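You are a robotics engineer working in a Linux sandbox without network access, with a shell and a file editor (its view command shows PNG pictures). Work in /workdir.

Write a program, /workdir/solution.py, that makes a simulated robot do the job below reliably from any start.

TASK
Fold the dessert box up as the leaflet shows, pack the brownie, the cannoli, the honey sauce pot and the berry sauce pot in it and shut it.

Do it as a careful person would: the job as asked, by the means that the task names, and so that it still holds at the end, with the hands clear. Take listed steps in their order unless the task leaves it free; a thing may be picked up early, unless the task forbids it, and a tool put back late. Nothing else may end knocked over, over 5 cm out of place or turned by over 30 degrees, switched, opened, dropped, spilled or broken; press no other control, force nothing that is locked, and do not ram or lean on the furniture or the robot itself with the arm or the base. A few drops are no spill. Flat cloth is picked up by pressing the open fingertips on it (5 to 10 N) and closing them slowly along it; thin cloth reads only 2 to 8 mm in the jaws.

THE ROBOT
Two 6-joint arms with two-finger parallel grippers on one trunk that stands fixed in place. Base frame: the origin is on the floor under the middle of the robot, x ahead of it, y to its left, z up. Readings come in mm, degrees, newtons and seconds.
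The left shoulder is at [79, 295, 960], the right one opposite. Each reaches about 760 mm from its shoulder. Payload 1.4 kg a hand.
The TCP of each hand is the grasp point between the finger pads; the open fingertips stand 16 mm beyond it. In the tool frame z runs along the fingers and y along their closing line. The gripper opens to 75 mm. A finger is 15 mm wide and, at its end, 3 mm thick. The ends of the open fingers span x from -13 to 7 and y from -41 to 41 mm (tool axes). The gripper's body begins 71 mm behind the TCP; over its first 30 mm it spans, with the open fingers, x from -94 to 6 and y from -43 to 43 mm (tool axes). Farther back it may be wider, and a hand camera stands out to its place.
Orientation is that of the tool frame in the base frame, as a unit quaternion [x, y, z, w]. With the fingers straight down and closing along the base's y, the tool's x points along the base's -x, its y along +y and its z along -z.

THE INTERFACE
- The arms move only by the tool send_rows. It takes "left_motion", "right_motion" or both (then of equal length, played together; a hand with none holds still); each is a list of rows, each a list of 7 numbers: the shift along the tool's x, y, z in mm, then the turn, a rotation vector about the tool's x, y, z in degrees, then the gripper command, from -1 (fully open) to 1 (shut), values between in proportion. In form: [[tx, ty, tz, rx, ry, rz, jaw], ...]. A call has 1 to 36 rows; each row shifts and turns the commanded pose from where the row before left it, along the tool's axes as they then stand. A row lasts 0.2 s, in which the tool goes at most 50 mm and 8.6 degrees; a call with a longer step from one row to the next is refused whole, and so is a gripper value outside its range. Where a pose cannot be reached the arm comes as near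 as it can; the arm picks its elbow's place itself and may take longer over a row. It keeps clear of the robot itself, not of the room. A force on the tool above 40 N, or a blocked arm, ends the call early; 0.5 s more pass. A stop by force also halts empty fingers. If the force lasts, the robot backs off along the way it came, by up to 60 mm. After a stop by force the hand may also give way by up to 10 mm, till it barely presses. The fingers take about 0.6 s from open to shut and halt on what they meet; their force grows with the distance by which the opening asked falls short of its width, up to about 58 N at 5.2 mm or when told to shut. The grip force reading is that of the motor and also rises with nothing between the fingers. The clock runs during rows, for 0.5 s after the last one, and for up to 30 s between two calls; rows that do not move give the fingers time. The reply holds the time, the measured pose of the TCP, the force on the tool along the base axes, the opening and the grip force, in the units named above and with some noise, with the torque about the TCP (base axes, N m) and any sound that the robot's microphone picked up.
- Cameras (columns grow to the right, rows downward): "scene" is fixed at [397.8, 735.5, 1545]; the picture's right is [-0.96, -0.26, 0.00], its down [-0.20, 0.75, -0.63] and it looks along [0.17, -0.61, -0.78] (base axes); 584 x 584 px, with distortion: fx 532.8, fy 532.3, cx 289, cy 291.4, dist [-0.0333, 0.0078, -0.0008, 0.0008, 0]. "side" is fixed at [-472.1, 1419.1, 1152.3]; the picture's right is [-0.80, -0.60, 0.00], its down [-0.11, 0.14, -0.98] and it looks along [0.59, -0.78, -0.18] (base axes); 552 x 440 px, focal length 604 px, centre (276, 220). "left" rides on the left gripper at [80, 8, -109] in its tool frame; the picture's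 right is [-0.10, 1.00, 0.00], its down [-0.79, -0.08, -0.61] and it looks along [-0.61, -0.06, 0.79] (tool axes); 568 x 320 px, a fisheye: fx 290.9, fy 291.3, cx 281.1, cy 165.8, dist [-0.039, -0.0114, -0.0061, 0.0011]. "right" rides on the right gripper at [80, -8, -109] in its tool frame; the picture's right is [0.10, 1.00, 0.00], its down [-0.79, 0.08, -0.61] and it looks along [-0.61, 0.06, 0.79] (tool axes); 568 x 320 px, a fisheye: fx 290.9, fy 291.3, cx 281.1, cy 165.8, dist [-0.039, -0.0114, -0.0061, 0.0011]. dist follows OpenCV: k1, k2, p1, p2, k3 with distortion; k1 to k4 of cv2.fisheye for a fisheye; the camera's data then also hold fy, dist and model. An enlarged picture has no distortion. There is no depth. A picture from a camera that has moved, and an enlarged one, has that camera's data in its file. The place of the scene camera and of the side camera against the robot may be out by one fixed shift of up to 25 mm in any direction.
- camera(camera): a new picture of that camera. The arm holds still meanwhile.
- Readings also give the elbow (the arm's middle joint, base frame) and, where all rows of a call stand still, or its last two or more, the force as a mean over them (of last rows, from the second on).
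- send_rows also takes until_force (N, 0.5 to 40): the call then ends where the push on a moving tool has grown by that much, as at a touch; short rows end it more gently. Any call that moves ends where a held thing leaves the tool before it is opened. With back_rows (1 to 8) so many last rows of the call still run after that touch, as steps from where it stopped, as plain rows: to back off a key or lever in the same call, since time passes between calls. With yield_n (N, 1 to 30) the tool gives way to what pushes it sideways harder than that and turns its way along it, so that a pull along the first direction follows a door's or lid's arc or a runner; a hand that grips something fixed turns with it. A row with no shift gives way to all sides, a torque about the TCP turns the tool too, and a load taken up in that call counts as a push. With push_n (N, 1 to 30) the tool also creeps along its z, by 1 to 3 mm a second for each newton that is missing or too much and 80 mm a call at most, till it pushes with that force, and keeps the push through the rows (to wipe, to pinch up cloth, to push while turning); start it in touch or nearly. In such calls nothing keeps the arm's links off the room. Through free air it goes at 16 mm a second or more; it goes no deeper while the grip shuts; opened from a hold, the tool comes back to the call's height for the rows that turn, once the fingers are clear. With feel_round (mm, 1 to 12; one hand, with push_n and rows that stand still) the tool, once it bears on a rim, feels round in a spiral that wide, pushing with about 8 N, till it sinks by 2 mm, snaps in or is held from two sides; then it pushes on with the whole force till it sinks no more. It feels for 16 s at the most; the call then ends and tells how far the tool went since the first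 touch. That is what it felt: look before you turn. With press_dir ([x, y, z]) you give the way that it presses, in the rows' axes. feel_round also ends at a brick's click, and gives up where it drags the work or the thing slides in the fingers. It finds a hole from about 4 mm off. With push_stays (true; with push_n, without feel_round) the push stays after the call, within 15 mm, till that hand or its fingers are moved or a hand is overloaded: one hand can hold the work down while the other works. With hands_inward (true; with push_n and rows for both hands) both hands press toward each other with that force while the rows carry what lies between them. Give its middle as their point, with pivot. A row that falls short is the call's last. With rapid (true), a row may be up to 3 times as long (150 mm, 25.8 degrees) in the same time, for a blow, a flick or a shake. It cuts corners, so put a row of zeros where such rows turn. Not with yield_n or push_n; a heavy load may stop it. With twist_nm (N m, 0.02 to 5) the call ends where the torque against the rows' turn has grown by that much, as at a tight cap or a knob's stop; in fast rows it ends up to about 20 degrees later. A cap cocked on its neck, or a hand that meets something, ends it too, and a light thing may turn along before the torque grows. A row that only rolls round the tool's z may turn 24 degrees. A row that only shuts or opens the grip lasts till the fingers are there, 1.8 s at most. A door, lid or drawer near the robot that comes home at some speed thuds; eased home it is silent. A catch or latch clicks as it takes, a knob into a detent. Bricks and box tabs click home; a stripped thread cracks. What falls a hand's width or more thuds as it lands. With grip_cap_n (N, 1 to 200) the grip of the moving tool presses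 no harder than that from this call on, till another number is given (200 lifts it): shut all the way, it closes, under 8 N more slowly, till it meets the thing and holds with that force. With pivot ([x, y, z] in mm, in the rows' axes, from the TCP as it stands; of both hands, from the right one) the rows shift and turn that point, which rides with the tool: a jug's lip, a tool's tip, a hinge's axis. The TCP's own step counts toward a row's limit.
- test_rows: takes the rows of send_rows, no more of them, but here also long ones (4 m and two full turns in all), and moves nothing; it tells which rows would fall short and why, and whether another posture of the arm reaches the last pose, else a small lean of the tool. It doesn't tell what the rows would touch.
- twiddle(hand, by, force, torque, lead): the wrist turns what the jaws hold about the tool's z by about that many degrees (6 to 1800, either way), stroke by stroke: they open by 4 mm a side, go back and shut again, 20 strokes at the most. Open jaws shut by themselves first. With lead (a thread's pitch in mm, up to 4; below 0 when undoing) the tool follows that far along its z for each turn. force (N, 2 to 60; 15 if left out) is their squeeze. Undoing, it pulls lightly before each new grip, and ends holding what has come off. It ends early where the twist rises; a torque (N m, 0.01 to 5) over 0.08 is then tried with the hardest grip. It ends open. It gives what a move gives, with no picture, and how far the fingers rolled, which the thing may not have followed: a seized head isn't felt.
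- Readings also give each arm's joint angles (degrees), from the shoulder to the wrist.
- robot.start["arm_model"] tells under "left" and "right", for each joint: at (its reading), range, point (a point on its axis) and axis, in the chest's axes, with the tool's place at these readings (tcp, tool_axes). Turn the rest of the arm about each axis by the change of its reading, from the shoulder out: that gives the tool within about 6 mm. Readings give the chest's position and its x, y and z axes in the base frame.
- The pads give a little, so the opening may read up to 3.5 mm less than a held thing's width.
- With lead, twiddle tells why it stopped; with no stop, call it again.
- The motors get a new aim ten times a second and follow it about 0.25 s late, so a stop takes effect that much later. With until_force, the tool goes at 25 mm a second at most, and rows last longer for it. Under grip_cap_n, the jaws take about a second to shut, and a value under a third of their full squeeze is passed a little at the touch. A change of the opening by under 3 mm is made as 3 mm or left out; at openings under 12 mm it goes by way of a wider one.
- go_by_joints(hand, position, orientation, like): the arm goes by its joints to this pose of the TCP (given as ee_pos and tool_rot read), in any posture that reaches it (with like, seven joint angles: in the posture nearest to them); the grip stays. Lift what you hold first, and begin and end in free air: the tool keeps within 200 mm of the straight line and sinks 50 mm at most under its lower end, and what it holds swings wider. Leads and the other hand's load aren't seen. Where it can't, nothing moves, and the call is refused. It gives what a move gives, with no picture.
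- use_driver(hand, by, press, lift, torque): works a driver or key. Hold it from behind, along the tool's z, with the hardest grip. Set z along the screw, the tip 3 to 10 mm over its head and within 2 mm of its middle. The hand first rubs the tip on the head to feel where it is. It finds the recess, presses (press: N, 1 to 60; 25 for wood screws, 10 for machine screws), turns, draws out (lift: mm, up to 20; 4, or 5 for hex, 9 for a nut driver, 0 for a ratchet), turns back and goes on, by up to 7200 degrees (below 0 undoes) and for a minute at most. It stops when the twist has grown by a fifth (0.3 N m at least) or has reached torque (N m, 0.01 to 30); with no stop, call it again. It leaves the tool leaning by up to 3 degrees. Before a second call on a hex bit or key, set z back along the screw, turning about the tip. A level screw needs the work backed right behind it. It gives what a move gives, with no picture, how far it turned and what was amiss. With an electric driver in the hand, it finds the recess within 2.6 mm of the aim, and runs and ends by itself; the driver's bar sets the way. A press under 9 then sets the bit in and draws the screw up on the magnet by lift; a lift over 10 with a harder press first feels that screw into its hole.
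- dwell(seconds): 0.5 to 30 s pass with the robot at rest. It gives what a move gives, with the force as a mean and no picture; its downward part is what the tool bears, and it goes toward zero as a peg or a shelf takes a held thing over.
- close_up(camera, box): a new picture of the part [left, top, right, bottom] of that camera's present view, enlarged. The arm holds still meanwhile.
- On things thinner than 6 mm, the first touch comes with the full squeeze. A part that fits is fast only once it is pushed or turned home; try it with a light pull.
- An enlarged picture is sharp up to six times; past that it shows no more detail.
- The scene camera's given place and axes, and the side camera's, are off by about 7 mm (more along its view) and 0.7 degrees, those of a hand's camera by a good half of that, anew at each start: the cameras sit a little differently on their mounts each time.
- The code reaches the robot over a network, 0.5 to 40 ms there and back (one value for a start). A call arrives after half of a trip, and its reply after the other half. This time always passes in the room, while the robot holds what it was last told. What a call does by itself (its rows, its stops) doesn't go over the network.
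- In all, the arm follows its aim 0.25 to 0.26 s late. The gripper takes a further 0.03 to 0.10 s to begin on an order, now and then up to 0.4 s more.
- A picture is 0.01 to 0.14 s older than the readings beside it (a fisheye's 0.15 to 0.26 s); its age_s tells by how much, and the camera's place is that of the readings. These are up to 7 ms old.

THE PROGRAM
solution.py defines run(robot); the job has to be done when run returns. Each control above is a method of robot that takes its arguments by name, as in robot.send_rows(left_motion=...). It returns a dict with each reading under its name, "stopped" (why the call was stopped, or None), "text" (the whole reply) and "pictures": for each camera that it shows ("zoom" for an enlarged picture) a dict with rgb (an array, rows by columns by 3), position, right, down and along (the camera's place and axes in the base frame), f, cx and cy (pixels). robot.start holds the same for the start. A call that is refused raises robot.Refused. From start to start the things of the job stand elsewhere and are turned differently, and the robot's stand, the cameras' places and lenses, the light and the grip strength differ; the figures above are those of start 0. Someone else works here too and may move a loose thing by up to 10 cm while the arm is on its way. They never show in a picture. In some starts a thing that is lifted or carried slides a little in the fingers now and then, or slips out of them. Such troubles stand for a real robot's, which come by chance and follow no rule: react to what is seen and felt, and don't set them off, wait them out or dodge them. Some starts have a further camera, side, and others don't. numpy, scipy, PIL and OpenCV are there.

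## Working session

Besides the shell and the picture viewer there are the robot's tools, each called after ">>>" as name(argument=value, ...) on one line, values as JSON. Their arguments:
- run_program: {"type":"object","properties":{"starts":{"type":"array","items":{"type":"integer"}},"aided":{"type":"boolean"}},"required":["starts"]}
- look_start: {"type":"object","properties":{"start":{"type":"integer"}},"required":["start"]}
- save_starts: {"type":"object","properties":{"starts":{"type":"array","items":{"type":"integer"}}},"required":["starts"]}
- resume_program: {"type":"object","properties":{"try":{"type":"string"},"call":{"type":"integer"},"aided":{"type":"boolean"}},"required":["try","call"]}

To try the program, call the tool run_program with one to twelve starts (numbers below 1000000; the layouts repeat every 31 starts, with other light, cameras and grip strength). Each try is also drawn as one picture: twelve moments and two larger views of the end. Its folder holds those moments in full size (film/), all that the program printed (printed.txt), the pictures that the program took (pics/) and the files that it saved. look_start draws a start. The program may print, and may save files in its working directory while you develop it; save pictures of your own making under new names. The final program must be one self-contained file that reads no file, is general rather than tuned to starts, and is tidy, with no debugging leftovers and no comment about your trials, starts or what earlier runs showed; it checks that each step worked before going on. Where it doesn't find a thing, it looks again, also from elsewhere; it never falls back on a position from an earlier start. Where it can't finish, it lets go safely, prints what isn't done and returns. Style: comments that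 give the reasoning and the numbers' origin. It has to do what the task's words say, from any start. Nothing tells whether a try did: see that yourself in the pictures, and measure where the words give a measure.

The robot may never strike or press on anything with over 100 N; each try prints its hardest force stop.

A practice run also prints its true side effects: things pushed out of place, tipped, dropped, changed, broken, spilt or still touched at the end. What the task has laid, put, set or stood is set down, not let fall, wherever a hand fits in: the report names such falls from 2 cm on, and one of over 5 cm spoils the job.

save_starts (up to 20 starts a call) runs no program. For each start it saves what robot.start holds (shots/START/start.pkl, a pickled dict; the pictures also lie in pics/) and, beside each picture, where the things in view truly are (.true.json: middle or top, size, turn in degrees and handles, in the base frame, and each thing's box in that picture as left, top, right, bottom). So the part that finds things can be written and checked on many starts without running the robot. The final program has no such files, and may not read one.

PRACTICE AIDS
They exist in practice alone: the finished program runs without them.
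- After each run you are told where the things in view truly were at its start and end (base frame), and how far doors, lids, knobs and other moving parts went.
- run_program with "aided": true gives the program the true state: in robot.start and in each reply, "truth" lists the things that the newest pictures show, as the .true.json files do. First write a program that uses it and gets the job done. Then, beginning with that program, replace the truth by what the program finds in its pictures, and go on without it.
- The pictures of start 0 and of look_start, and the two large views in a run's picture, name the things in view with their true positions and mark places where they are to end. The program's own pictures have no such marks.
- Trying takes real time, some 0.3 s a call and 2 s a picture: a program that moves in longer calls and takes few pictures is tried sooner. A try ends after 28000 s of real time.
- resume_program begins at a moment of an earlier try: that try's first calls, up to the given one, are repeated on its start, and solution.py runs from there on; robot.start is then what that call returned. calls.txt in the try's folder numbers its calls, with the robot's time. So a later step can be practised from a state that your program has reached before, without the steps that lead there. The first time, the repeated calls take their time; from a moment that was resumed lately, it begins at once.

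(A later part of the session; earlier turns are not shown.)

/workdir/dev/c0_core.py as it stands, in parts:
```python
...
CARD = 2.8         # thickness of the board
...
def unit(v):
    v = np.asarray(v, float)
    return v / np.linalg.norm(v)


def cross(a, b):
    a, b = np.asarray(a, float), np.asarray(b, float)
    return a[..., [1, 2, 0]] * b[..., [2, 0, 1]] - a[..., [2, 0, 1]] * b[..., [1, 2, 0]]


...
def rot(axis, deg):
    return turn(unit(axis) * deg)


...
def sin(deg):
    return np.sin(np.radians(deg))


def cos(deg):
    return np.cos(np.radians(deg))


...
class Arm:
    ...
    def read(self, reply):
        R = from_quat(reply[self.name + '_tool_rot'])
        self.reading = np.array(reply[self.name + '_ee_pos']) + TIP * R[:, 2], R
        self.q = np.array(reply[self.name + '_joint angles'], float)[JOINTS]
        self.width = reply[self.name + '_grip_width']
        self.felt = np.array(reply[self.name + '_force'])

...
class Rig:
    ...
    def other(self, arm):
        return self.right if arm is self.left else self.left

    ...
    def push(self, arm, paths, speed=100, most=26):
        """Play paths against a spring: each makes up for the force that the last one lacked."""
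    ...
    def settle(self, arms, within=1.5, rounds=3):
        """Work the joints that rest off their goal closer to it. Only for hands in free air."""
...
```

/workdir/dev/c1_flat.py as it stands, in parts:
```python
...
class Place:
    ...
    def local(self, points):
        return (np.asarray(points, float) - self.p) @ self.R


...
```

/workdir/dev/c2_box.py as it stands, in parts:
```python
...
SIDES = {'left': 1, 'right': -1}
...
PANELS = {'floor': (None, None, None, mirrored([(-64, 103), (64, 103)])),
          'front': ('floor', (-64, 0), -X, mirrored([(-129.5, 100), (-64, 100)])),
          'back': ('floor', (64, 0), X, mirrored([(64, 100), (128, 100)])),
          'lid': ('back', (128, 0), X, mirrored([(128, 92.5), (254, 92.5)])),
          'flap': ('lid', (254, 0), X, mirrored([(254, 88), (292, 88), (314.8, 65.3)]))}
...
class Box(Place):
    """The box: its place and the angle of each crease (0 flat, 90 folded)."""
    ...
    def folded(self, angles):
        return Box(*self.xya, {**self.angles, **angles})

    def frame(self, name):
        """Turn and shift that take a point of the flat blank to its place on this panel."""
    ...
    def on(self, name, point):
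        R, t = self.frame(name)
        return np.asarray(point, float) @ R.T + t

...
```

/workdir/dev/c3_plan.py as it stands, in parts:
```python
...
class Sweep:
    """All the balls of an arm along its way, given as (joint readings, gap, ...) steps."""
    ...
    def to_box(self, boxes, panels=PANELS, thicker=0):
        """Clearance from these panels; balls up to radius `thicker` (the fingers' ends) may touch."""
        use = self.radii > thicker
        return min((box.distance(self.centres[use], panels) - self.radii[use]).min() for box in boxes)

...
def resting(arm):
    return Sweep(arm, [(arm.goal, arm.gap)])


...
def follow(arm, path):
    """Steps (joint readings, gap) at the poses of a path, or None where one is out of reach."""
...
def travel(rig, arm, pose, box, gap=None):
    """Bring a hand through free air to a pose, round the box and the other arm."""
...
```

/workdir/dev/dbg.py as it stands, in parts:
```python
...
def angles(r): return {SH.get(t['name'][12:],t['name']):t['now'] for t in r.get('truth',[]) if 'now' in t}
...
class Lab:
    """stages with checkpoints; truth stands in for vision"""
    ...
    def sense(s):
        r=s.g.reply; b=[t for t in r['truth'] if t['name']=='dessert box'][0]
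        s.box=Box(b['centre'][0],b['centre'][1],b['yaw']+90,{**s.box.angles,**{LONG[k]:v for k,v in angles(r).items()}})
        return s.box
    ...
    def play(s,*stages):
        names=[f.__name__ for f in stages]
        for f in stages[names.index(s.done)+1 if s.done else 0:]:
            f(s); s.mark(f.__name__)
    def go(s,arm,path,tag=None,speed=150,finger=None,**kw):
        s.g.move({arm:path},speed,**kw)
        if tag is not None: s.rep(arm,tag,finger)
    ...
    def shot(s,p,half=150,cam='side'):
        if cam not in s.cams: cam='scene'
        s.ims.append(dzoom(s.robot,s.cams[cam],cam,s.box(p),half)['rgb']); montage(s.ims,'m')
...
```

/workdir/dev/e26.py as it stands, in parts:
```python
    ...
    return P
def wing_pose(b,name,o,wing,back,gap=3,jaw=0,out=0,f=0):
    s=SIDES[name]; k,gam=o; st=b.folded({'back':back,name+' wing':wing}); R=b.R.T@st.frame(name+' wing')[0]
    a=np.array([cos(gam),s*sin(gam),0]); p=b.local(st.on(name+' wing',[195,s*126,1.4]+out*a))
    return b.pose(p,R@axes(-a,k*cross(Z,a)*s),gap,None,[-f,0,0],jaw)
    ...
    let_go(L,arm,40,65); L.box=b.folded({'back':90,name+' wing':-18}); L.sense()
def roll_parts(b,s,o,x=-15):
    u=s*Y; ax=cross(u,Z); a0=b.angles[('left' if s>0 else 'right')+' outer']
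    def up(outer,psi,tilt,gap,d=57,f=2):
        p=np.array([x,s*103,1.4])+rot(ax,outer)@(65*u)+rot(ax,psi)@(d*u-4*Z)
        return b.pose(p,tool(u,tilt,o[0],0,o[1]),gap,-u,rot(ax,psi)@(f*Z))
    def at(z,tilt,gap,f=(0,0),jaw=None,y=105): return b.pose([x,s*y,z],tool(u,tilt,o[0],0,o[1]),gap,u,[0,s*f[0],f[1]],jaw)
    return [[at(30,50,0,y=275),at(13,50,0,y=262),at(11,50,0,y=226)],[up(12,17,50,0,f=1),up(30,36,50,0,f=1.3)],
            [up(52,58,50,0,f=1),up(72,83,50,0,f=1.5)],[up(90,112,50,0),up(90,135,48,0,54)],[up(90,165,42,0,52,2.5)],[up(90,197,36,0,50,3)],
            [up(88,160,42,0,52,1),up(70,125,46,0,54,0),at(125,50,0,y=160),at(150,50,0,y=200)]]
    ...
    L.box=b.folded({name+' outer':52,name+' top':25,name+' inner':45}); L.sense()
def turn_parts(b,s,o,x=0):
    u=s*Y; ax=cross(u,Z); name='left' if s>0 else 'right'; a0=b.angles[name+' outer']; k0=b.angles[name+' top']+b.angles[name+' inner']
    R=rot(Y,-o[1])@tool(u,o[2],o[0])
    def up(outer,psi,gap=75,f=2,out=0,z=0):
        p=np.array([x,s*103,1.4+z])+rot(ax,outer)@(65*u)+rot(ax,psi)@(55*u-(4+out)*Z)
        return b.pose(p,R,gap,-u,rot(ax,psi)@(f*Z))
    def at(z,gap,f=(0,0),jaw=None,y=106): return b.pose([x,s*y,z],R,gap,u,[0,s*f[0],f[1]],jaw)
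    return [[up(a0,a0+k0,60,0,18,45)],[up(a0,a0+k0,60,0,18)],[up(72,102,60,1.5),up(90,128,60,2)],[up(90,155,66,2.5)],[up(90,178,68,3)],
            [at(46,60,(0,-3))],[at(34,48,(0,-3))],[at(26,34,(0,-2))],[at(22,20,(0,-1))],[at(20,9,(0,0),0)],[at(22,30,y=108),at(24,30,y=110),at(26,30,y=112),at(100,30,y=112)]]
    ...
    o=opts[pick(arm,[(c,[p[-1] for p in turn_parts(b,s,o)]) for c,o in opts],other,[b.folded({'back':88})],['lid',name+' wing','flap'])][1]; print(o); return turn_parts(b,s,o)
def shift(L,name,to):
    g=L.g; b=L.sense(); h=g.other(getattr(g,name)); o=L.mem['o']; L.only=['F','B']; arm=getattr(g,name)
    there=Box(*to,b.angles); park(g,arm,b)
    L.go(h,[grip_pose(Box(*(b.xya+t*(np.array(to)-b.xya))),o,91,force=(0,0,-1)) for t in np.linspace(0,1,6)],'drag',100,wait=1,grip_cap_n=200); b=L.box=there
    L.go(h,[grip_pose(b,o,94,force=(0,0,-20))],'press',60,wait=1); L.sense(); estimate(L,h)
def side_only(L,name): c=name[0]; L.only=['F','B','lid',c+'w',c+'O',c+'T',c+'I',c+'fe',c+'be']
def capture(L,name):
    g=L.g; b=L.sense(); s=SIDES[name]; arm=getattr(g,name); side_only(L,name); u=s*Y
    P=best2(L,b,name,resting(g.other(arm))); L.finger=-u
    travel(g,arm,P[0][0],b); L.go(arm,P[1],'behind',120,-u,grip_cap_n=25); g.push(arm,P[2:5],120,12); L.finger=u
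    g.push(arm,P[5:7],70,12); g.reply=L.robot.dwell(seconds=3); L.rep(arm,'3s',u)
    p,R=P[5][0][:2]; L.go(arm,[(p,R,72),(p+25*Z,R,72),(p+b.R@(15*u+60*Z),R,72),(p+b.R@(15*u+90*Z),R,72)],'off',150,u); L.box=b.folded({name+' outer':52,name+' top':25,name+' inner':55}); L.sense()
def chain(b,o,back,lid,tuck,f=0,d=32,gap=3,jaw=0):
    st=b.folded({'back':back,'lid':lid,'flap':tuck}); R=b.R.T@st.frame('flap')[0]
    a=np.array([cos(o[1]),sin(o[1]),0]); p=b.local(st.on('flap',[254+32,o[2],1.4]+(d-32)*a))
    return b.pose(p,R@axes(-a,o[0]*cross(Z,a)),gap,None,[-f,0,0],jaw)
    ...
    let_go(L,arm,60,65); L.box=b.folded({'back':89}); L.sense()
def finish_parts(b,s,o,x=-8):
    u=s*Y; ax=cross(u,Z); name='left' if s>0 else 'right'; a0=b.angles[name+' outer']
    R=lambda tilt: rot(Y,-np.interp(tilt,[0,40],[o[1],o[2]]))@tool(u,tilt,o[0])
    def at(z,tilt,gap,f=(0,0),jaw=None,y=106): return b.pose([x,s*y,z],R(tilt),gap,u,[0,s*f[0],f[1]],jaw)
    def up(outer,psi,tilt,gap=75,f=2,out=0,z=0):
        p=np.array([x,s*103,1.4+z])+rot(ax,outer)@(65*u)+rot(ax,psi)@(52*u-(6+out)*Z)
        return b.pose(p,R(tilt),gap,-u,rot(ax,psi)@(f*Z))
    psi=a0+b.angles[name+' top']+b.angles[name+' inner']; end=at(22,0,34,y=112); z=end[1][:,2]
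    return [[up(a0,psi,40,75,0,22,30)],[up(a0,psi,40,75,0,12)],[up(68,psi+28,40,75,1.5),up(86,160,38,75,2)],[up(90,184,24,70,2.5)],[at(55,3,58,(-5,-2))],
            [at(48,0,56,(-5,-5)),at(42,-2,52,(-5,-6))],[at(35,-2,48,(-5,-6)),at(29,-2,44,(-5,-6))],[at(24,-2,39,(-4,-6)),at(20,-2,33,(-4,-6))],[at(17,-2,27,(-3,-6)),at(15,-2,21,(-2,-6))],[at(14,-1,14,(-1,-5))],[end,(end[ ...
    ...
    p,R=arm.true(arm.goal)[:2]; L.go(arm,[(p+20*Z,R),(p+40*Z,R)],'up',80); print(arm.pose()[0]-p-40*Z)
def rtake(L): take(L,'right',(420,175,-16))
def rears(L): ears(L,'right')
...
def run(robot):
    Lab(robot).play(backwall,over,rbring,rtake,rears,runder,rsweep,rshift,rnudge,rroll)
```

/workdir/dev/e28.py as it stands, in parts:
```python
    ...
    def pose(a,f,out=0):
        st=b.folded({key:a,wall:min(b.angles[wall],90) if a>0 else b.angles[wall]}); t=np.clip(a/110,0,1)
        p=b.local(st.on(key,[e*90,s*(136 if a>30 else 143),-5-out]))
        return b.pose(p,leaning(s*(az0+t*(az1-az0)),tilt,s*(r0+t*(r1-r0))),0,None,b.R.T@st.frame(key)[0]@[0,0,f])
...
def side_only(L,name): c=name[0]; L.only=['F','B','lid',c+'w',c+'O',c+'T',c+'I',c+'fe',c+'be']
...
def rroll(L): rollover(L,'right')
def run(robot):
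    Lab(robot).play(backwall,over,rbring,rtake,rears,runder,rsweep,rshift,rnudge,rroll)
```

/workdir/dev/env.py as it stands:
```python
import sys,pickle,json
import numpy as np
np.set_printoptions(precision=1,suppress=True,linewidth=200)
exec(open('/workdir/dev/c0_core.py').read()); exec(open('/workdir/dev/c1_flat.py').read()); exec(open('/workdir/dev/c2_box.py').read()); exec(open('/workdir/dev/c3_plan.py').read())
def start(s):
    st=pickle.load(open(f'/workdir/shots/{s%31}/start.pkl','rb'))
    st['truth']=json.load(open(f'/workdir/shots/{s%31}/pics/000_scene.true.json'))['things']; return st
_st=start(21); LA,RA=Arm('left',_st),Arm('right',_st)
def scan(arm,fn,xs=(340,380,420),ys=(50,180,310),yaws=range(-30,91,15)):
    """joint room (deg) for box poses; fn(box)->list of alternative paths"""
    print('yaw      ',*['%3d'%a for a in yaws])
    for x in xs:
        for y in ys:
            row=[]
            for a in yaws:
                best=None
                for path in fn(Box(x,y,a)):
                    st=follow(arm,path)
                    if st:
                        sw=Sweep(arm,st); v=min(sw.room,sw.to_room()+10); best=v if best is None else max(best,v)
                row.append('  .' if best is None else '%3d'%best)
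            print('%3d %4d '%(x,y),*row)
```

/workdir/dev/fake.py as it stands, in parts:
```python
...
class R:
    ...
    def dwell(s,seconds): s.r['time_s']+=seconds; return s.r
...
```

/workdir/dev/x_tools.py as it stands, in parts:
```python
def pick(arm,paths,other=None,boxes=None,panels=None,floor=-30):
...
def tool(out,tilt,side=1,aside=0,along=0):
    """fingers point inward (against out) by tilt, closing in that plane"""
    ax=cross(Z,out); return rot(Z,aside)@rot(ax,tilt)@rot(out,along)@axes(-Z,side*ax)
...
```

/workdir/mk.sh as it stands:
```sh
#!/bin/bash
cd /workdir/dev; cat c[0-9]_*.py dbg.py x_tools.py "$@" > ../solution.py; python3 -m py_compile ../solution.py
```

View /workdir/runs/052_start21/m.png

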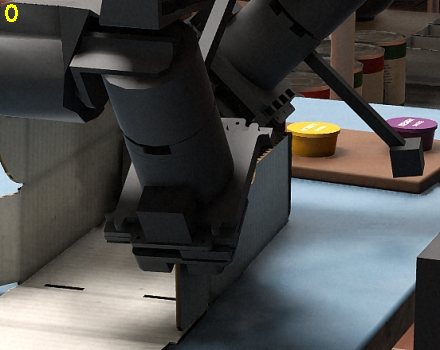

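>>> resume_program(try="046_start21", call=115, aided=true)

```text
start 21: the program ran to its end; ended at 262 s after 19 calls; force stops 0; side effects: dessert box front is still touched; picture: runs/053_start21/film.png
truly, at the start (base frame, mm): dessert box middle [386.0, 152.0, 741.0], turned -87.0 degrees; brownie middle [471.0, -182.0, 762.0], turned -103.0 degrees; dessert box inside top [390.0, 152.0, 743.0], turned -87.0 degrees; cannoli middle [546.0, -178.0, 763.0], turned -91.0 degrees; honey sauce pot middle [399.0, -141.0, 762.0], turned -95.0 degrees; berry sauce pot middle [329.0, -190.0, 762.0], turned -95.0 degrees; dessert box front wall middle [290.0, 147.0, 741.0], turned to 0.0 degrees (shut 90.0, open 0.0); dessert box right front ear middle [297.0, 19.0, 741.0], turned to -0.0 degrees (shut 90.0, open 0.0); dessert box right outer wall middle [392.0, 16.0, 741.0], turned to 0.0 degrees (shut 90.0, open 0.0); dessert box left front ear middle [284.0, 276.0, 741.0], turned to -0.0 degrees (shut 90.0, open 0.0); dessert box left outer wall middle [379.0, 288.0, 741.0], turned to 0.0 degrees (shut 90.0, open 0.0); dessert box right wall top middle [394.0, -20.0, 741.0], turned to 0.0 degrees (shut 90.0, open 0.0); dessert box back wall middle [482.0, 157.0, 741.0], turned to -0.0 degrees (shut 90.0, open 0.0); dessert box left wall top middle [378.0, 324.0, 741.0], turned to 0.0 degrees (shut 90.0, open 0.0); dessert box right inner wall middle [396.0, -55.0, 741.0], turned to 0.0 degrees (shut 90.0, open 0.0); dessert box right back ear middle [487.0, 28.0, 741.0], turned to 0.0 degrees (shut 90.0, open 0.0)
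truly, at the end (base frame, mm): dessert box middle [424.0, 133.0, 741.0], turned -85.0 degrees; brownie middle [471.0, -182.0, 762.0], turned -103.0 degrees; dessert box inside top [428.0, 133.0, 743.0], turned -85.0 degrees; cannoli middle [546.0, -179.0, 763.0], turned -91.0 degrees; honey sauce pot middle [399.0, -141.0, 762.0], turned -95.0 degrees; berry sauce pot middle [329.0, -191.0, 762.0], turned -95.0 degrees; dessert box front wall middle [361.0, 128.0, 774.0], turned to 91.2 degrees (shut 90.0, open 0.0); dessert box right wall top middle [432.0, 33.0, 808.0], turned to 72.4 degrees (shut 90.0, open 0.0); dessert box left front ear middle [351.0, 256.0, 773.0], turned to 0.6 degrees (shut 90.0, open 0.0); dessert box right front ear middle [398.0, 30.0, 772.0], turned to 89.6 degrees (shut 90.0, open 0.0); dessert box right inner wall middle [432.0, 37.0, 777.0], turned to 106.7 degrees (shut 90.0, open 0.0); dessert box right outer wall middle [433.0, 30.0, 774.0], turned to 89.8 degrees (shut 90.0, open 0.0); dessert box left outer wall middle [413.0, 268.0, 742.0], turned to 0.0 degrees (shut 90.0, open 0.0); dessert box right back ear middle [468.0, 36.0, 773.0], turned to 89.6 degrees (shut 90.0, open 0.0); dessert box right lid wing middle [497.0, 22.0, 870.0], turned to -1.1 degrees (shut 90.0, open 0.0); dessert box back wall middle [488.0, 138.0, 774.0], turned to 90.0 degrees (shut 90.0, open 0.0)
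truly, parts that move: dessert box front wall turns from 90 (shut) to 0 (open) degrees: 0 at the start, 0 to 92.2 on the way, 91.2 at the end; dessert box right front ear turns from 90 (shut) to 0 (open) degrees: -0 at the start, -0 to 90.7 on the way, 89.6 at the end; dessert box right outer wall turns from 90 (shut) to 0 (open) degrees: 0 at the start, 0 to 90.4 on the way, 89.8 at the end; dessert box left front ear turns from 90 (shut) to 0 (open) degrees: -0 at the start, -0.6 to 0.8 on the way, 0.6 at the end; dessert box left outer wall turns from 90 (shut) to 0 (open) degrees: 0 at the start, 0 to 0.1 on the way, 0 at the end; dessert box right wall top turns from 90 (shut) to 0 (open) degrees: 0 at the start, 0 to 81 on the way, 72.4 at the end; dessert box back wall turns from 90 (shut) to 0 (open) degrees: -0 at the start, -0 to 92 on the way, 90 at the end; dessert box left wall top turns from 90 (shut) to 0 (open) degrees: 0 at the start, 0 to 0.3 on the way, 0.3 at the end
pick 15.081374355064572 20 [97. 27. 24. 17.]
(-1, 35, 30)
238 behind r [ -15. -144.  100.] F [ 2. -1.  3.] w 75.0 box(418,129,741,y5,t0) B=92 F=92 rI=9 rO=45 rT=50 rbe=88 rfe=88 rw=-1
240   push [-15. -65.  80.] w75 e [ -8.  -5. -10.] f [-0.  1. -2.] B=92 F=92 rI=12 rO=78 rT=74 rbe=89 rfe=89 rw=-1
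241   push [-12. -52.  64.] w71 e [-4. -2. -5.] f [ 0.  0. -2.] B=92 F=92 rI=18 rO=80 rT=81 rbe=89 rfe=89 rw=-1
243 half r [  -4. -107.   27.] F [ 1. -4.  7.] w 44.5 B=91 F=91 rI=74 rO=87 rT=68 rbe=90 rfe=90 rw=-1
      half O86.7 T67.9 I73.9 tab y56.7 z19.9 tilt -1.9 along 35.7 tip [ -3.4 -85.1  26.3] palm [-59.  -82.1  93.4] w 44.5 F [ 1.4 -4.2  7.3] 0
      near O88.2 T72.0 I83.1 tab y68.8 z9.8 tilt -0.0 along 43.6 tip [ 10.7 -89.8  11.9] palm [-53.7 -89.9  70.7] w 35.9 F [-0.5 -2.   3.8] 0
      shut O90.1 T72.4 I99.8 tab y87.4 z3.1 tilt -1.4 along 44.9 tip [ 13.5 -97.1  11.2] palm [-52.2 -95.1  68.6] w 16.2 F [-4.1 -9.2  8.7] 0
      press O90.4 T71.1 I102.1 tab y88.6 z3.0 tilt -1.1 along 44.9 tip [ 13.8 -93.9  10.8] palm [-51.9 -92.3  68.2] w 15.2 F [-8.1 -9.4 27.5] 0
      cap15 O90.4 T70.9 I102.5 tab y88.8 z3.0 tilt -1.2 along 45.0 tip [ 14.9 -94.3  12.1] palm [-50.8 -92.5  69.3] w 15.2 F [-5.1 -9.1 26.9] 0
      cap8 O90.4 T70.8 I102.6 tab y88.8 z3.0 tilt -1.3 along 45.2 tip [ 15.2 -93.6  12.9] palm [-50.7 -91.8  69.9] w 15.6 F [-5.4 -7.7 27. ] 0
      cap3 O90.4 T70.7 I102.7 tab y88.8 z3.1 tilt -1.6 along 45.4 tip [ 15.5 -93.8  13.1] palm [-50.6 -91.5  69.9] w 16.0 F [-4.1 -4.4 27.4] 0
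      loose O90.4 T70.7 I102.7 tab y88.8 z3.1 tilt -2.1 along 45.3 tip [ 15.8 -96.   12. ] palm [-50.2 -92.9  68.9] w 16.3 F [-6.6 -7.5 28.1] 0
      hardest O90.4 T71.7 I108.4 tab y96.5 z2.6 tilt -4.9 along 45.4 tip [ 18.4 -95.1  13. ] palm [-47.3 -87.8  69.9] w 9.8 F [-10.8 -20.   19.6] 0
      open O89.9 T72.1 I107.0 tab y95.3 z2.6 tilt 0.8 along 47.2 tip [ 20.9 -96.6  16.8] palm [-46.9 -97.9  71.5] w 30.5 F [ 2.4  4.8 -3. ] 0
261 off r [ -38. -107.   99.] F [ 4.  4. -0.] w 34.6 box(424,133,741,y5,t0) B=90 F=91 rI=107 rO=90 rT=72 rbe=90 rfe=90 rw=-1
## rroll: call 134 t 262.1 box(424,133,741,y5,t0) B=90 F=91 rI=107 rO=90 rT=72 rbe=90 rfe=90 rw=-1
```

```bash
cd /workdir; python3 - <<'E'
import pickle
L=pickle.load(open('runs/053_start21/log.pkl','rb'))
print(L[-3]['r'].keys()); print(L[-4]['r']['text'])
import glob
for f in sorted(glob.glob('runs/*/log.pkl')):
    try: L=pickle.load(open(f,'rb'))
    except Exception as e: continue
    for e in L:
        try: t=e['r']['text']
        except Exception: continue
        for w in ('click','sound','thud','heard'):
            if w in t: print(f,[x for x in t.split('\n') if w in x]); break
E
tail -22 runs/053_start21/calls.txt | cut -c1-200
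```

```text
dict_keys(['stopped', 'text', 'time_s', 'left_ee_pos', 'left_tool_rot', 'left_force', 'left_wrist_torque', 'left_grip_width', 'left_grasp_force', 'left_joint angles', 'left_elbow', 'right_ee_pos', 'right_tool_rot', 'right_force', 'right_wrist_torque', 'right_grip_width', 'right_grasp_force', 'right_joint angles', 'right_elbow', "right joints allow a turn about the tool's z of", 'chest position', 'chest axes', 'truth'])
time_s: 257.1
left_ee_pos: [349.8, 171.1, 782.2]
left_tool_rot: [0.692, -0.668, 0.208, 0.18]
left_force: [-3.8, 7.5, 22.5]
left_mean force: [-3.13, 7.62, 22.38]
left_wrist_torque: [-0.22, -0.43, -0.27]
left_grip_width: 2.3
left_grasp_force: 55.8
left_joint angles: [0.8, 28.9, 0.0, 134.2, 13.2, 58.2, 93.9]
left_elbow: [207.9, 298.0, 1190.9]
right_ee_pos: [428.2, 42.2, 771.0]
right_tool_rot: [-0.038, 0.922, -0.007, 0.386]
right_force: [-10.8, -20.0, 19.6]
right_mean force: [-11.02, -19.65, 19.55]
right_wrist_torque: [2.78, -0.42, 2.53]
right_grip_width: 9.8
right_grasp_force: 55.9
right_joint angles: [50.7, 45.9, 0.0, 98.0, 2.6, 122.7, 35.8]
right_elbow: [192.9, -138.0, 1144.0]
right joints allow a turn about the tool's z of: [80.0, -40.0]
chest position: [-0.6, -0.4, 960.0]
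chest axes: [[1.0, 0.0, 0.0008], [0.0, 1.0, 0.0004], [-0.0008, -0.0004, 1.0]]
113 228.3 s send_rows
114 230.0 s send_rows
115 232.0 s send_rows
116 237.1 s send_rows
117 238.0 s send_rows
118 239.6 s send_rows
119 240.7 s send_rows
120 243.3 s send_rows
121 244.6 s send_rows
122 246.6 s send_rows
123 248.3 s send_rows
124 248.4 s close_up
125 250.0 s send_rows
126 251.6 s send_rows
127 253.2 s send_rows
128 255.3 s send_rows
129 257.1 s send_rows
130 258.2 s send_rows
131 259.6 s send_rows
132 260.9 s send_rows
133 261.0 s close_up
134 262.1 s dwell
```

View /workdir/runs/053_start21/m.png

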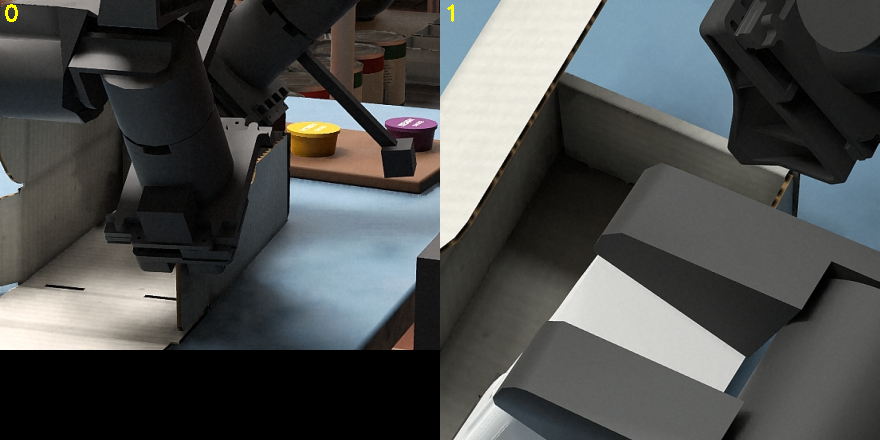

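```bash
cd /workdir
python3 - <<'E'
s=open('/workdir/dev/e28.py').read()
j=s.index('def run(robot)')
new='''def rtamp(L):
    g=L.g; b=L.sense(); arm=g.right; u=-Y; U=b.R@u; s=-1; side_only(L,'right')
    def at(z,gap,down,tilt=0,out=0,along=46,x=18,jaw=None,y=100):
        R=rot(Y,-along)@tool(u,tilt,-1); p,R,gap,f=b.pose([x,s*y,z],R,gap,None,[0,s*out,-down],jaw)
        return p,R,gap,np.r_[f[:3],cross(R@[6,0,-87],f[:3])*(z<40)]
    def rep(tag):
        A=angles(g.reply); O,T,I=[A.get('r'+k,0) for k in 'OTI']; q=O+T+I; p,R=arm.pose()
        print('     ',tag,'O%.1f T%.1f I%.1f tab y%.1f z%.1f'%(O,T,I,103+65*cos(O)+7*cos(O+T)+66*cos(q),1.4+65*sin(O)+7*sin(O+T)+66*sin(q)),'tilt',round(np.degrees(np.arcsin(-R[:,2]@U)),1),'along',round(np.degrees(np.arccos(-R[2,2])),1),'tip',b.local(p),'palm',b.local(p+R@[6,0,-87]),'w',arm.width,'F',arm.felt,g.clicks)
    T=lambda z,f,**k: at(z,0,f,along=25,x=0,y=98,**k)
    L.go(arm,[T(100,0)],None,100); L.go(arm,[T(78,0)],None,60); g.settle([arm]); rep('over')
    for f in (5,12,20,28,34):
        L.go(arm,[T(69,f)],None,40,wait=4); rep('tip %d'%f)
    L.shot([0,-100,50],70,'scene'); L.go(arm,[T(69,0),T(100,0)],None,100); rep('off'); L.shot([20,-100,30],60,'scene')
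def run(robot):
    Lab(robot).play(backwall,over,rbring,rtake,rears,runder,rsweep,rshift,rnudge,rroll,rtamp)
'''
open('/workdir/dev/e29.py','w').write(s[:j]+new)
E
./mk.sh e29.py; python3 dev/fake.py 21 v 2>&1 | grep -v '^[0-9]' | tail -3
```

```text
      tip 34 O0.0 T0.0 I0.0 tab y241.0 z1.4 tilt -1.4 along 24.6 tip [  -3.4 -100.8   52.7] palm [-45.1 -98.6 129.3] w 0.0 F [ 0.2  0.5 -1.1] 0
      off O0.0 T0.0 I0.0 tab y241.0 z1.4 tilt 0.2 along 26.6 tip [  2.6 -95.6 117.3] palm [-41.8 -95.8 192.4] w 0.0 F [ 0.2  0.5 -1.1] 0
fake ok 21 166 s 88 calls
```

>>> resume_program(try="053_start21", call=134, aided=true)

```text
start 21: the program crashed; ended at 274 s after 9 calls; force stops 0; side effects: dessert box front is still touched; dessert box right roll is still touched; picture: runs/054_start21/film.png
truly, at the start (base frame, mm): dessert box middle [386.0, 152.0, 741.0], turned -87.0 degrees; brownie middle [471.0, -182.0, 762.0], turned -103.0 degrees; dessert box inside top [390.0, 152.0, 743.0], turned -87.0 degrees; cannoli middle [546.0, -178.0, 763.0], turned -91.0 degrees; honey sauce pot middle [399.0, -141.0, 762.0], turned -95.0 degrees; berry sauce pot middle [329.0, -190.0, 762.0], turned -95.0 degrees; dessert box front wall middle [290.0, 147.0, 741.0], turned to 0.0 degrees (shut 90.0, open 0.0); dessert box right front ear middle [297.0, 19.0, 741.0], turned to -0.0 degrees (shut 90.0, open 0.0); dessert box right outer wall middle [392.0, 16.0, 741.0], turned to 0.0 degrees (shut 90.0, open 0.0); dessert box left front ear middle [284.0, 276.0, 741.0], turned to -0.0 degrees (shut 90.0, open 0.0); dessert box left outer wall middle [379.0, 288.0, 741.0], turned to 0.0 degrees (shut 90.0, open 0.0); dessert box right wall top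 middle [394.0, -20.0, 741.0], turned to 0.0 degrees (shut 90.0, open 0.0); dessert box back wall middle [482.0, 157.0, 741.0], turned to -0.0 degrees (shut 90.0, open 0.0); dessert box left wall top middle [378.0, 324.0, 741.0], turned to 0.0 degrees (shut 90.0, open 0.0); dessert box right inner wall middle [396.0, -55.0, 741.0], turned to 0.0 degrees (shut 90.0, open 0.0); dessert box right back ear middle [487.0, 28.0, 741.0], turned to 0.0 degrees (shut 90.0, open 0.0)
truly, at the end (base frame, mm): dessert box middle [424.0, 133.0, 741.0], turned -85.0 degrees; brownie middle [471.0, -182.0, 762.0], turned -103.0 degrees; dessert box inside top [428.0, 133.0, 743.0], turned -85.0 degrees; cannoli middle [546.0, -179.0, 763.0], turned -91.0 degrees; honey sauce pot middle [399.0, -141.0, 762.0], turned -95.0 degrees; berry sauce pot middle [329.0, -191.0, 762.0], turned -95.0 degrees; dessert box right wall top middle [433.0, 33.0, 807.0], turned to 80.2 degrees (shut 90.0, open 0.0); dessert box front wall middle [361.0, 128.0, 774.0], turned to 91.2 degrees (shut 90.0, open 0.0); dessert box right inner wall middle [432.0, 37.0, 776.0], turned to 99.1 degrees (shut 90.0, open 0.0); dessert box right outer wall middle [433.0, 30.0, 774.0], turned to 89.8 degrees (shut 90.0, open 0.0); dessert box right front ear middle [398.0, 30.0, 772.0], turned to 89.6 degrees (shut 90.0, open 0.0); dessert box right back ear middle [469.0, 36.0, 774.0], turned to 89.6 degrees (shut 90.0, open 0.0); dessert box left front ear middle [351.0, 256.0, 773.0], turned to 0.6 degrees (shut 90.0, open 0.0); dessert box right lid wing middle [504.0, 22.0, 870.0], turned to -1.1 degrees (shut 90.0, open 0.0); dessert box left outer wall middle [413.0, 268.0, 742.0], turned to 0.0 degrees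 (shut 90.0, open 0.0); dessert box back wall middle [489.0, 138.0, 774.0], turned to 88.1 degrees (shut 90.0, open 0.0)
truly, parts that move: dessert box front wall turns from 90 (shut) to 0 (open) degrees: 0 at the start, 0 to 92.2 on the way, 91.2 at the end; dessert box right front ear turns from 90 (shut) to 0 (open) degrees: -0 at the start, -0 to 90.7 on the way, 89.6 at the end; dessert box right outer wall turns from 90 (shut) to 0 (open) degrees: 0 at the start, 0 to 90.4 on the way, 89.8 at the end; dessert box left front ear turns from 90 (shut) to 0 (open) degrees: -0 at the start, -0.6 to 0.8 on the way, 0.6 at the end; dessert box left outer wall turns from 90 (shut) to 0 (open) degrees: 0 at the start, 0 to 0.1 on the way, 0 at the end; dessert box right wall top turns from 90 (shut) to 0 (open) degrees: 0 at the start, 0 to 81 on the way, 80.2 at the end; dessert box back wall turns from 90 (shut) to 0 (open) degrees: -0 at the start, -0 to 92 on the way, 88.1 at the end; dessert box left wall top turns from 90 (shut) to 0 (open) degrees: 0 at the start, 0 to 0.3 on the way, 0.3 at the end
      over O89.8 T72.7 I106.4 tab y95.3 z2.5 tilt -0.2 along 24.5 tip [  -2.  -100.8   74.9] palm [ -43.5 -100.5  151.5] w 0.0 F [-0.4 -0.2 -3.1] 0
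      tip 5 O89.8 T73.3 I105.8 tab y95.3 z2.4 tilt -0.7 along 23.5 tip [  -7.6 -103.5   64.1] palm [ -47.7 -102.6  141.5] w 0.0 F [-1.   0.3  8.5] 0
      tip 12 O89.8 T74.9 I104.3 tab y95.3 z2.3 tilt -0.3 along 23.5 tip [  -7.2 -102.3   64.6] palm [ -47.4 -101.9  142. ] w 0.0 F [-2.  -1.6 16.2] 0
      tip 20 O89.8 T79.4 I99.9 tab y95.3 z1.7 tilt -0.3 along 23.4 tip [  -8.3 -101.8   64. ] palm [ -48.3 -101.4  141.5] w 0.0 F [-3.7 -1.9 24.8] 0
  !! 273.6 heard: click, click stopped in row 6 (right hand): the arm was blocked; the commanded pose is now the measured one
stop
```

```bash
cd /workdir
python3 - <<'E'
s=open('/workdir/dev/e26.py').read()
i=s.index('def wing_pose'); j=s.index('def roll_parts'); s=s[:i]+s[j:]
i=s.index('def turn_parts'); j=s.index('def shift'); s=s[:i]+s[j:]
i=s.index('def capture'); j=s.index('def chain'); s=s[:i]+s[j:]
i=s.index('def finish_parts'); j=s.index('def rtake')
new='''def finish_parts(b,s,o):
    u=s*Y; ax=cross(u,Z); name='left' if s>0 else 'right'; a0=b.angles[name+' outer']; k=s
    R=lambda tilt,along: rot(Y,-along)@tool(u,tilt,k)
    def up(outer,psi,tilt,gap=75,f=2,out=0,z=0):
        p=np.array([o[2],s*103,1.4+z])+rot(ax,outer)@(65*u)+rot(ax,psi)@(52*u-(6+out)*Z)
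        return b.pose(p,R(tilt,np.interp(tilt,[0,40],[o[0],o[1]])),gap,-u,rot(ax,psi)@(f*Z))
    def at(z,tilt,gap,inward,down,t): return b.pose([o[2]+t*(28-o[2]),s*106,z],R(tilt,o[0]+t*(48-o[0])),gap,u,[0,-s*inward,-down])
    def palm(force,tilt,jaw,inward=2,y=99,up=0):
        W=R(tilt,48); arm=W@[6,0,-87]; f=force*unit(0.45*W[:,2]-0.55*Z)-inward*u
        tips=np.array([28,s*y,69+up-arm[2]]); tips[1]-=0.5*arm[1]
        return b(tips),b.R@W,jaw,np.r_[b.R@f,b.R@cross(arm,f)]
    psi=a0+b.angles[name+' top']+b.angles[name+' inner']
    return [[up(a0,psi,40,75,0,22,30)],[up(a0,psi,40,75,0,12)],[up(68,psi+28,40,75,1.5),up(86,160,38,75,2)],[up(90,184,24,70,2.5)],
            [at(55,3,58,6,2,0),at(48,0,56,6,5,0.2),at(42,-2,52,6,6,0.4),at(35,-2,46,6,5,0.7),at(28,-2,38,5,3,1)]],palm
def rollover(L,name):
    g=L.g; b=L.sense(); s=SIDES[name]; arm=getattr(g,name); side_only(L,name); u=s*Y; U=b.R@u
    opts=[(abs(a-35)/8+abs(t-30)/10+abs(x)/10,(a,t,x)) for a in (35,45) for t in (20,30,40) for x in (0,-10)]
    def path(o): P,palm=finish_parts(b,s,o); return [p[-1] for p in P]+[palm(0,-8,9)]
    o=opts[pick(arm,[(c,path(o)) for c,o in opts],resting(g.other(arm)),[b.folded({'back':90})],['lid',name+' wing','flap'])][1]; print(o); P,palm=finish_parts(b,s,o); L.finger=-u
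    def rep(tag):
        A=angles(g.reply); O,T,I=[A.get(name[0]+k,0) for k in 'OTI']; q=O+T+I; p,R=arm.pose()
        print('     ',tag,'B%.1f O%.1f T%.1f I%.1f tab y%.1f z%.1f'%(A.get('B',0),O,T,I,103+65*cos(O)+7*cos(O+T)+66*cos(q),1.4+65*sin(O)+7*sin(O+T)+66*sin(q)),'tilt',round(np.degrees(np.arcsin(-R[:,2]@U))),'along',round(np.degrees(np.arccos(-R[2,2]))),'tip',b.local(p).round(),'palm',b.local(p+R@[6,0,-87]).round(),'w',arm.width,'F',arm.felt.round(),g.clicks)
    travel(g,arm,P[0][0],b); L.go(arm,P[1],None,120,-u,grip_cap_n=200); g.push(arm,P[2:4],120,12); L.finger=u
    L.go(arm,P[4],None,50,u); rep('half'); g.clicks=0
    L.go(arm,[palm(4,-2,32,4,89),palm(18,-2,30,3,90)],None,60,wait=1); rep('palm')
    L.go(arm,[palm(5,-4,22,3,94),palm(4,-8,0,1)],None,60,wait=4); rep('shut')
    L.go(arm,[palm(26,-7,0,0)],None,60,wait=2); rep('press')
    L.go(arm,[palm(28,-4,22,0)],None,60,wait=3); rep('open')
    if g.clicks<2: L.go(arm,[palm(34,-4,22,0)],None,60,wait=3); rep('more')
    p,R=palm(0,0,30)[:2]; L.go(arm,[palm(0,0,30,0,up=5),(p-85*R[:,2]+15*Z,R,30)],'off',150); rep('off'); L.sense()
def wing_parts(b,s,o):
    name='left' if s>0 else 'right'; tilt,aside=o; l0=b.angles['lid']; w0=min(b.angles[name+' wing'],0)
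    def at(w,gap,f,lid=l0,out=0,jaw=None,d=42,az=0,both=False):
        st=b.folded({name+' wing':w,'lid':lid}); F=b.R.T@st.frame('lid')[0]@rot(Y,90)
        p=b.local(st.on(name+' wing',[128+62,s*(92+d),-out])); R=F@rot(Z,-s*az)@rot(X,-s*tilt)@tool(-X,0,s)
        n=b.R.T@st.frame(name+' wing')[0]@Z
        if both: return b.pose(b.local(st.on('lid',[128+62,s*(92-d),CARD])),R,gap,None,b.R.T@st.frame('lid')[0]@[0,0,-f],jaw)
        return b.pose(p,R,gap,-X,f*n,jaw)
    p=at(w0,40,0,out=28,az=aside)
    return [[(p[0]-60*p[1][:,2],*p[1:])],[p,at(w0,40,0,out=8,az=aside)],[at(25,40,2,out=8,az=aside),at(50,50,3,out=5,az=aside)],[at(75,60,3.5,out=3,az=aside/2),at(95,62,4,out=2)],[at(115,58,4,out=1),at(135,42,3)],
            [at(155,24,2),at(178,6,0,both=True,jaw=0)],[at(178,6,2,lid=-35,both=True,jaw=0)],[at(178,6,0,lid=-15,both=True,jaw=0)],[at(150,45,0,lid=-15),at(120,65,0,lid=-15),at(95,70,0,lid=-15,out=8),at(85,70,0,lid=-15,out=45)]]
def wing(L,name):
    g=L.g; b=L.sense(); s=SIDES[name]; arm=getattr(g,name); c=name[0]; L.only=['F','B','lid',c+'w',c+'T','tuck']; L.finger=-X
    opts=[(abs(t-50)/8+abs(a-15)/8,(t,a)) for t in (50,40,60) for a in (15,0,-15)]
    o=opts[pick(arm,[(c,[p[-1] for p in wing_parts(b,s,o)]) for c,o in opts],resting(g.other(arm)),[b],['flap'])][1]; print(o); P=wing_parts(b,s,o)
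    travel(g,arm,P[0][0],b); L.go(arm,P[1],'behind',120,-X); g.push(arm,P[2:5],100,9); L.go(arm,P[5],'shut',80,-X,wait=3); L.go(arm,P[6],'lean',100); L.shot([50,s*70,120],140,'scene')
    g.reply=L.robot.dwell(seconds=6); L.rep(arm,'6s'); L.go(arm,P[7],'back',100); L.go(arm,P[8],'off',120,-X); L.sense(); L.shot([50,s*70,120],140,'scene')
def rwing(L): wing(L,'right')
'''
s=s[:i]+new+s[j:]
s=s.replace('rshift,rnudge,rroll)','rshift,rroll,rwing)')
open('/workdir/dev/e30.py','w').write(s)
E
./mk.sh e30.py; python3 dev/fake.py 21 v 2>&1 | grep -v '^[0-9]' | tail -14; cat dev/fake.py
```

```text
    ~~~~~~~~~~~~~~~^^^^^^^^^^^^^^^^^^^^^^^^^^^^^^^^^^^^^^^^^^^^^^^^^^^^^^^^^^^^^^^^^^^
  File "solution.py", line 845, in play
    f(s); s.mark(f.__name__)
    ~^^^
  File "solution.py", line 1055, in rwing
    def rwing(L): wing(L,'right')
                  ~~~~^^^^^^^^^^^
  File "solution.py", line 1052, in wing
    o=opts[pick(arm,[(c,[p[-1] for p in wing_parts(b,s,o)]) for c,o in opts],resting(g.other(arm)),[b],['flap'])][1]; print(o); P=wing_parts(b,s,o)
           ~~~~^^^^^^^^^^^^^^^^^^^^^^^^^^^^^^^^^^^^^^^^^^^^^^^^^^^^^^^^^^^^^^^^^^^^^^^^^^^^^^^^^^^^^^^^^^^^^^^^^
  File "solution.py", line 878, in pick
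    print('pick',*best); assert best[1] is not None and best[0]>floor,'unreachable'
                                ^^^^^^^^^^^^^^^^^^^^^^^^^^^^^^^^^^^^^
AssertionError: unreachable
"""Ideal kinematic stand-in: catches reach errors before a real try."""
import sys,pickle,json,glob,os
import numpy as np
ns={}; exec(compile(open('/workdir/solution.py').read(),'solution.py','exec'),ns)
s=int(sys.argv[1]); st=pickle.load(open(f'/workdir/shots/{s%31}/start.pkl','rb'))
st['truth']=json.load(open(f'/workdir/shots/{s%31}/pics/000_scene.true.json'))['things']
from scipy.spatial.transform import Rotation as Rot
class R:
    class Refused(Exception): pass
    start=st
    def __init__(s): s.a={h:ns['Arm'](h,st) for h in('left','right')}; s.r=dict(st); s.r['text']='time_s'; s.r['stopped']=None; s.n=0
    def send_rows(s,**k):
        s.r=dict(s.r); s.n+=1
        for h,a in s.a.items():
            rows=k.get(h+'_motion')
            if not rows: continue
            p=np.array(s.r[h+'_ee_pos']); Q=ns['from_quat'](s.r[h+'_tool_rot']); n=len(rows)
            for w in rows:
                assert np.linalg.norm(w[:3])<=50 and np.linalg.norm(w[3:6])<=8.6
                p=p+Q@w[:3]; Q=Q@ns['turn'](w[3:6]); q=a.solve(p+16*Q[:,2],Q,a.q)
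                if q is None: print('  FAKE unreachable',h,p,a.q)
                else: a.q=q
            s.r[h+'_ee_pos']=list(p); s.r[h+'_tool_rot']=list(Rot.from_matrix(Q).as_quat()); s.r[h+'_joint angles']=list(np.insert(a.q,2,0)); s.r[h+'_grip_width']=(1-rows[-1][6])*37.5
            d=ns['between'](*[ns['arm_balls'](v,v.q,40) for v in s.a.values()])
            if d<12: print('  FAKE arms near',h,round(d),'call',s.n); 
        s.r['time_s']+=0.2*n+0.5; return s.r
    def go_by_joints(s,**k): return s.r
    def dwell(s,seconds): s.r['time_s']+=seconds; return s.r
    def camera(s,camera): return s.r
    def close_up(s,camera,box): return dict(s.r,pictures={'zoom':st['pictures']['scene']})
ns['startno']=lambda:s; ns['montage']=lambda *a,**k:None
if 'Lab' in ns:
    ns['Lab'].mark=lambda *a:None; ns['trace']=lambda *a:None; ns['Arm'].missing=lambda s:np.zeros(3); ns['FAKE']=1; ns['STIFF']=ns['STIFF']*1e4
    if len(sys.argv)<3: ns['Lab'].rep=lambda *a,**k:None; ns['print']=lambda *a,**k:None
    ns['survey']=lambda *a:None; s0=ns['Lab'].sense; ns['Lab'].sense=lambda L:s0(L) if not L.box.xya.any() else L.box; ex=os.path.exists
    ns['pickle']=type('P',(),dict(load=staticmethod(lambda f:dict(left=np.zeros(18),right=np.zeros(18))),dump=staticmethod(lambda *a:None)))
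    ns['open']=lambda *a:None
os.chdir('/tmp'); r=R(); ns['run'](r); print('fake ok',s,round(r.r['time_s']),'s',r.n,'calls')
```

```bash
cd /workdir; cat > /tmp/w.py <<'E'
exec(open('/workdir/dev/env.py').read()); exec(open('/workdir/dev/x_tools.py').read())
A={**dict.fromkeys(PANELS,0.),'back':90,'front':90,'flap':60}
def wp(b,s,tilt,pitch,az,k,d,gap=6):
    R=rot(Y,-pitch)@rot(Z,-s*az)@rot(X,-s*tilt)@tool(-X,0,k*s)
    return b.pose([62,s*(92+d),128],R,gap)
for arm,s in((RA,-1),(LA,1)):
  for pos in ((410,130,5),(380,100,-15),(380,60,-25)) if s<0 else ((410,130,5),(380,60,15),(380,60,25)):
    b=Box(*pos,A); print(arm.name,pos)
    for k in (1,-1):
      for pitch,az in ((0,0),(0,15),(0,-15),(15,0),(-15,0)):
        row=[]
        for tilt in (20,35,50,65,80,95):
            st=follow(arm,[wp(b,s,tilt,pitch,az,k,d) for d in (42,-42)])
            row.append('%3d/%3d'%(Sweep(arm,st).room,Sweep(arm,st).to_box([b],['flap'])) if st else '   .   ')
        if any('/' in r for r in row): print('  k',k,'pitch',pitch,'az',az,*row)
E
python3 /tmp/w.py
```

```text
right (410, 130, 5)
  k 1 pitch 0 az 15    .      5/  2  18/ 17  14/ 34    .       .   
  k -1 pitch 0 az 0    .     14/-11  41/ -6  26/ -7  13/  7    .   
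  k -1 pitch 0 az 15    .       .      3/-11  15/ -1    .       .   
  k -1 pitch 0 az -15    .     32/-10  49/ -8  37/-12  28/  5    .   
  k -1 pitch 15 az 0  27/-11  49/-10  46/-10  30/ -2  15/  4    .   
  k -1 pitch -15 az 0    .       .     -3/ -9  22/ -4  10/  4    .   
right (380, 100, -15)
  k -1 pitch 0 az 0  33/-12  57/-11  52/ -6  40/ -7  27/  7    .   
  k -1 pitch 0 az 15  27/-12  47/-12  42/-11  28/ -1  14/  6    .   
  k -1 pitch 0 az -15  36/-13  63/-10  46/ -8  32/-12  14/  5    .   
  k -1 pitch 15 az 0  49/-11  56/-10  43/-10  33/ -2  21/  4    .   
  k -1 pitch -15 az 0  12/-11  42/ -8  42/ -9  32/ -4  26/  4    .   
right (380, 60, -25)
  k -1 pitch 0 az 0  41/-12  54/-11  39/ -6  26/ -7  15/  7    .   
  k -1 pitch 0 az 15  37/-12  57/-12  45/-11  31/ -1  18/  6    .   
  k -1 pitch 0 az -15  44/-13  51/-10  34/ -8  19/-12   4/  5    .   
  k -1 pitch 15 az 0  53/-11  45/-10  31/-10  20/ -2   9/  4    .   
  k -1 pitch -15 az 0  28/-11  54/ -8  45/ -9  33/ -4  19/  4    .   
left (410, 130, 5)
  k 1 pitch 0 az 0  20/-13  26/  5  24/ 19  13/ 35    .       .   
  k 1 pitch 0 az 15  19/ -5  12/  2   1/ 17    .       .       .   
  k 1 pitch 0 az -15   4/-14   7/  0   8/ 17   4/ 34    .       .   
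  k 1 pitch 15 az 0  20/-12  26/ -3  32/ 13  22/ 31    .       .   
  k 1 pitch -15 az 0   6/-12   7/ -2   6/ 14   0/ 32    .       .   
  k -1 pitch 0 az 0  28/-12  27/-11  17/ -6   2/ -7    .       .   
  k -1 pitch 0 az 15  18/-12   9/-12    .       .       .       .   
  k -1 pitch 0 az -15  34/-13  41/-10  38/ -8  23/-12   8/  5    .   
  k -1 pitch 15 az 0  35/-11  27/-10  16/-10    .       .       .   
  k -1 pitch -15 az 0   3/-11   4/ -8   2/ -9    .       .       .   
left (380, 60, 15)
  k 1 pitch 0 az 0    .      1/  5   1/ 19    .       .       .   
  k 1 pitch 0 az 15  16/ -5  21/  2  26/ 17  23/ 34   4/ 47    .   
  k 1 pitch 15 az 0    .      1/ -3   3/ 13    .       .       .   
  k 1 pitch -15 az 0   1/-12   3/ -2   2/ 14    .       .       .   
  k -1 pitch 0 az 0  40/-12  49/-11  39/ -6  23/ -7   8/  7    .   
  k -1 pitch 0 az 15  34/-12  33/-12  23/-11   8/ -1    .       .   
  k -1 pitch 0 az -15  45/-13  53/-10  42/ -8  31/-12  18/  5    .   
  k -1 pitch 15 az 0  52/-11  44/-10  39/-10  25/ -2   8/  4    .   
  k -1 pitch -15 az 0  21/-11  29/ -8  36/ -9  22/ -4   7/  4    .   
left (380, 60, 25)
  k 1 pitch 0 az 15   5/ -5   9/  2  11/ 17  10/ 34    .       .   
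  k -1 pitch 0 az 0  45/-12  49/-11  40/ -6  27/ -7  12/  7    .   
  k -1 pitch 0 az 15  40/-12  45/-12  38/-11  23/ -1   1/  6    .   
  k -1 pitch 0 az -15  48/-13  43/-10  30/ -8  18/-12   8/  5    .   
  k -1 pitch 15 az 0  46/-11  36/-10  27/-10  21/ -2  15/  4    .   
  k -1 pitch -15 az 0  29/-11  40/ -8  37/ -9  23/ -4  10/  4    .   
```

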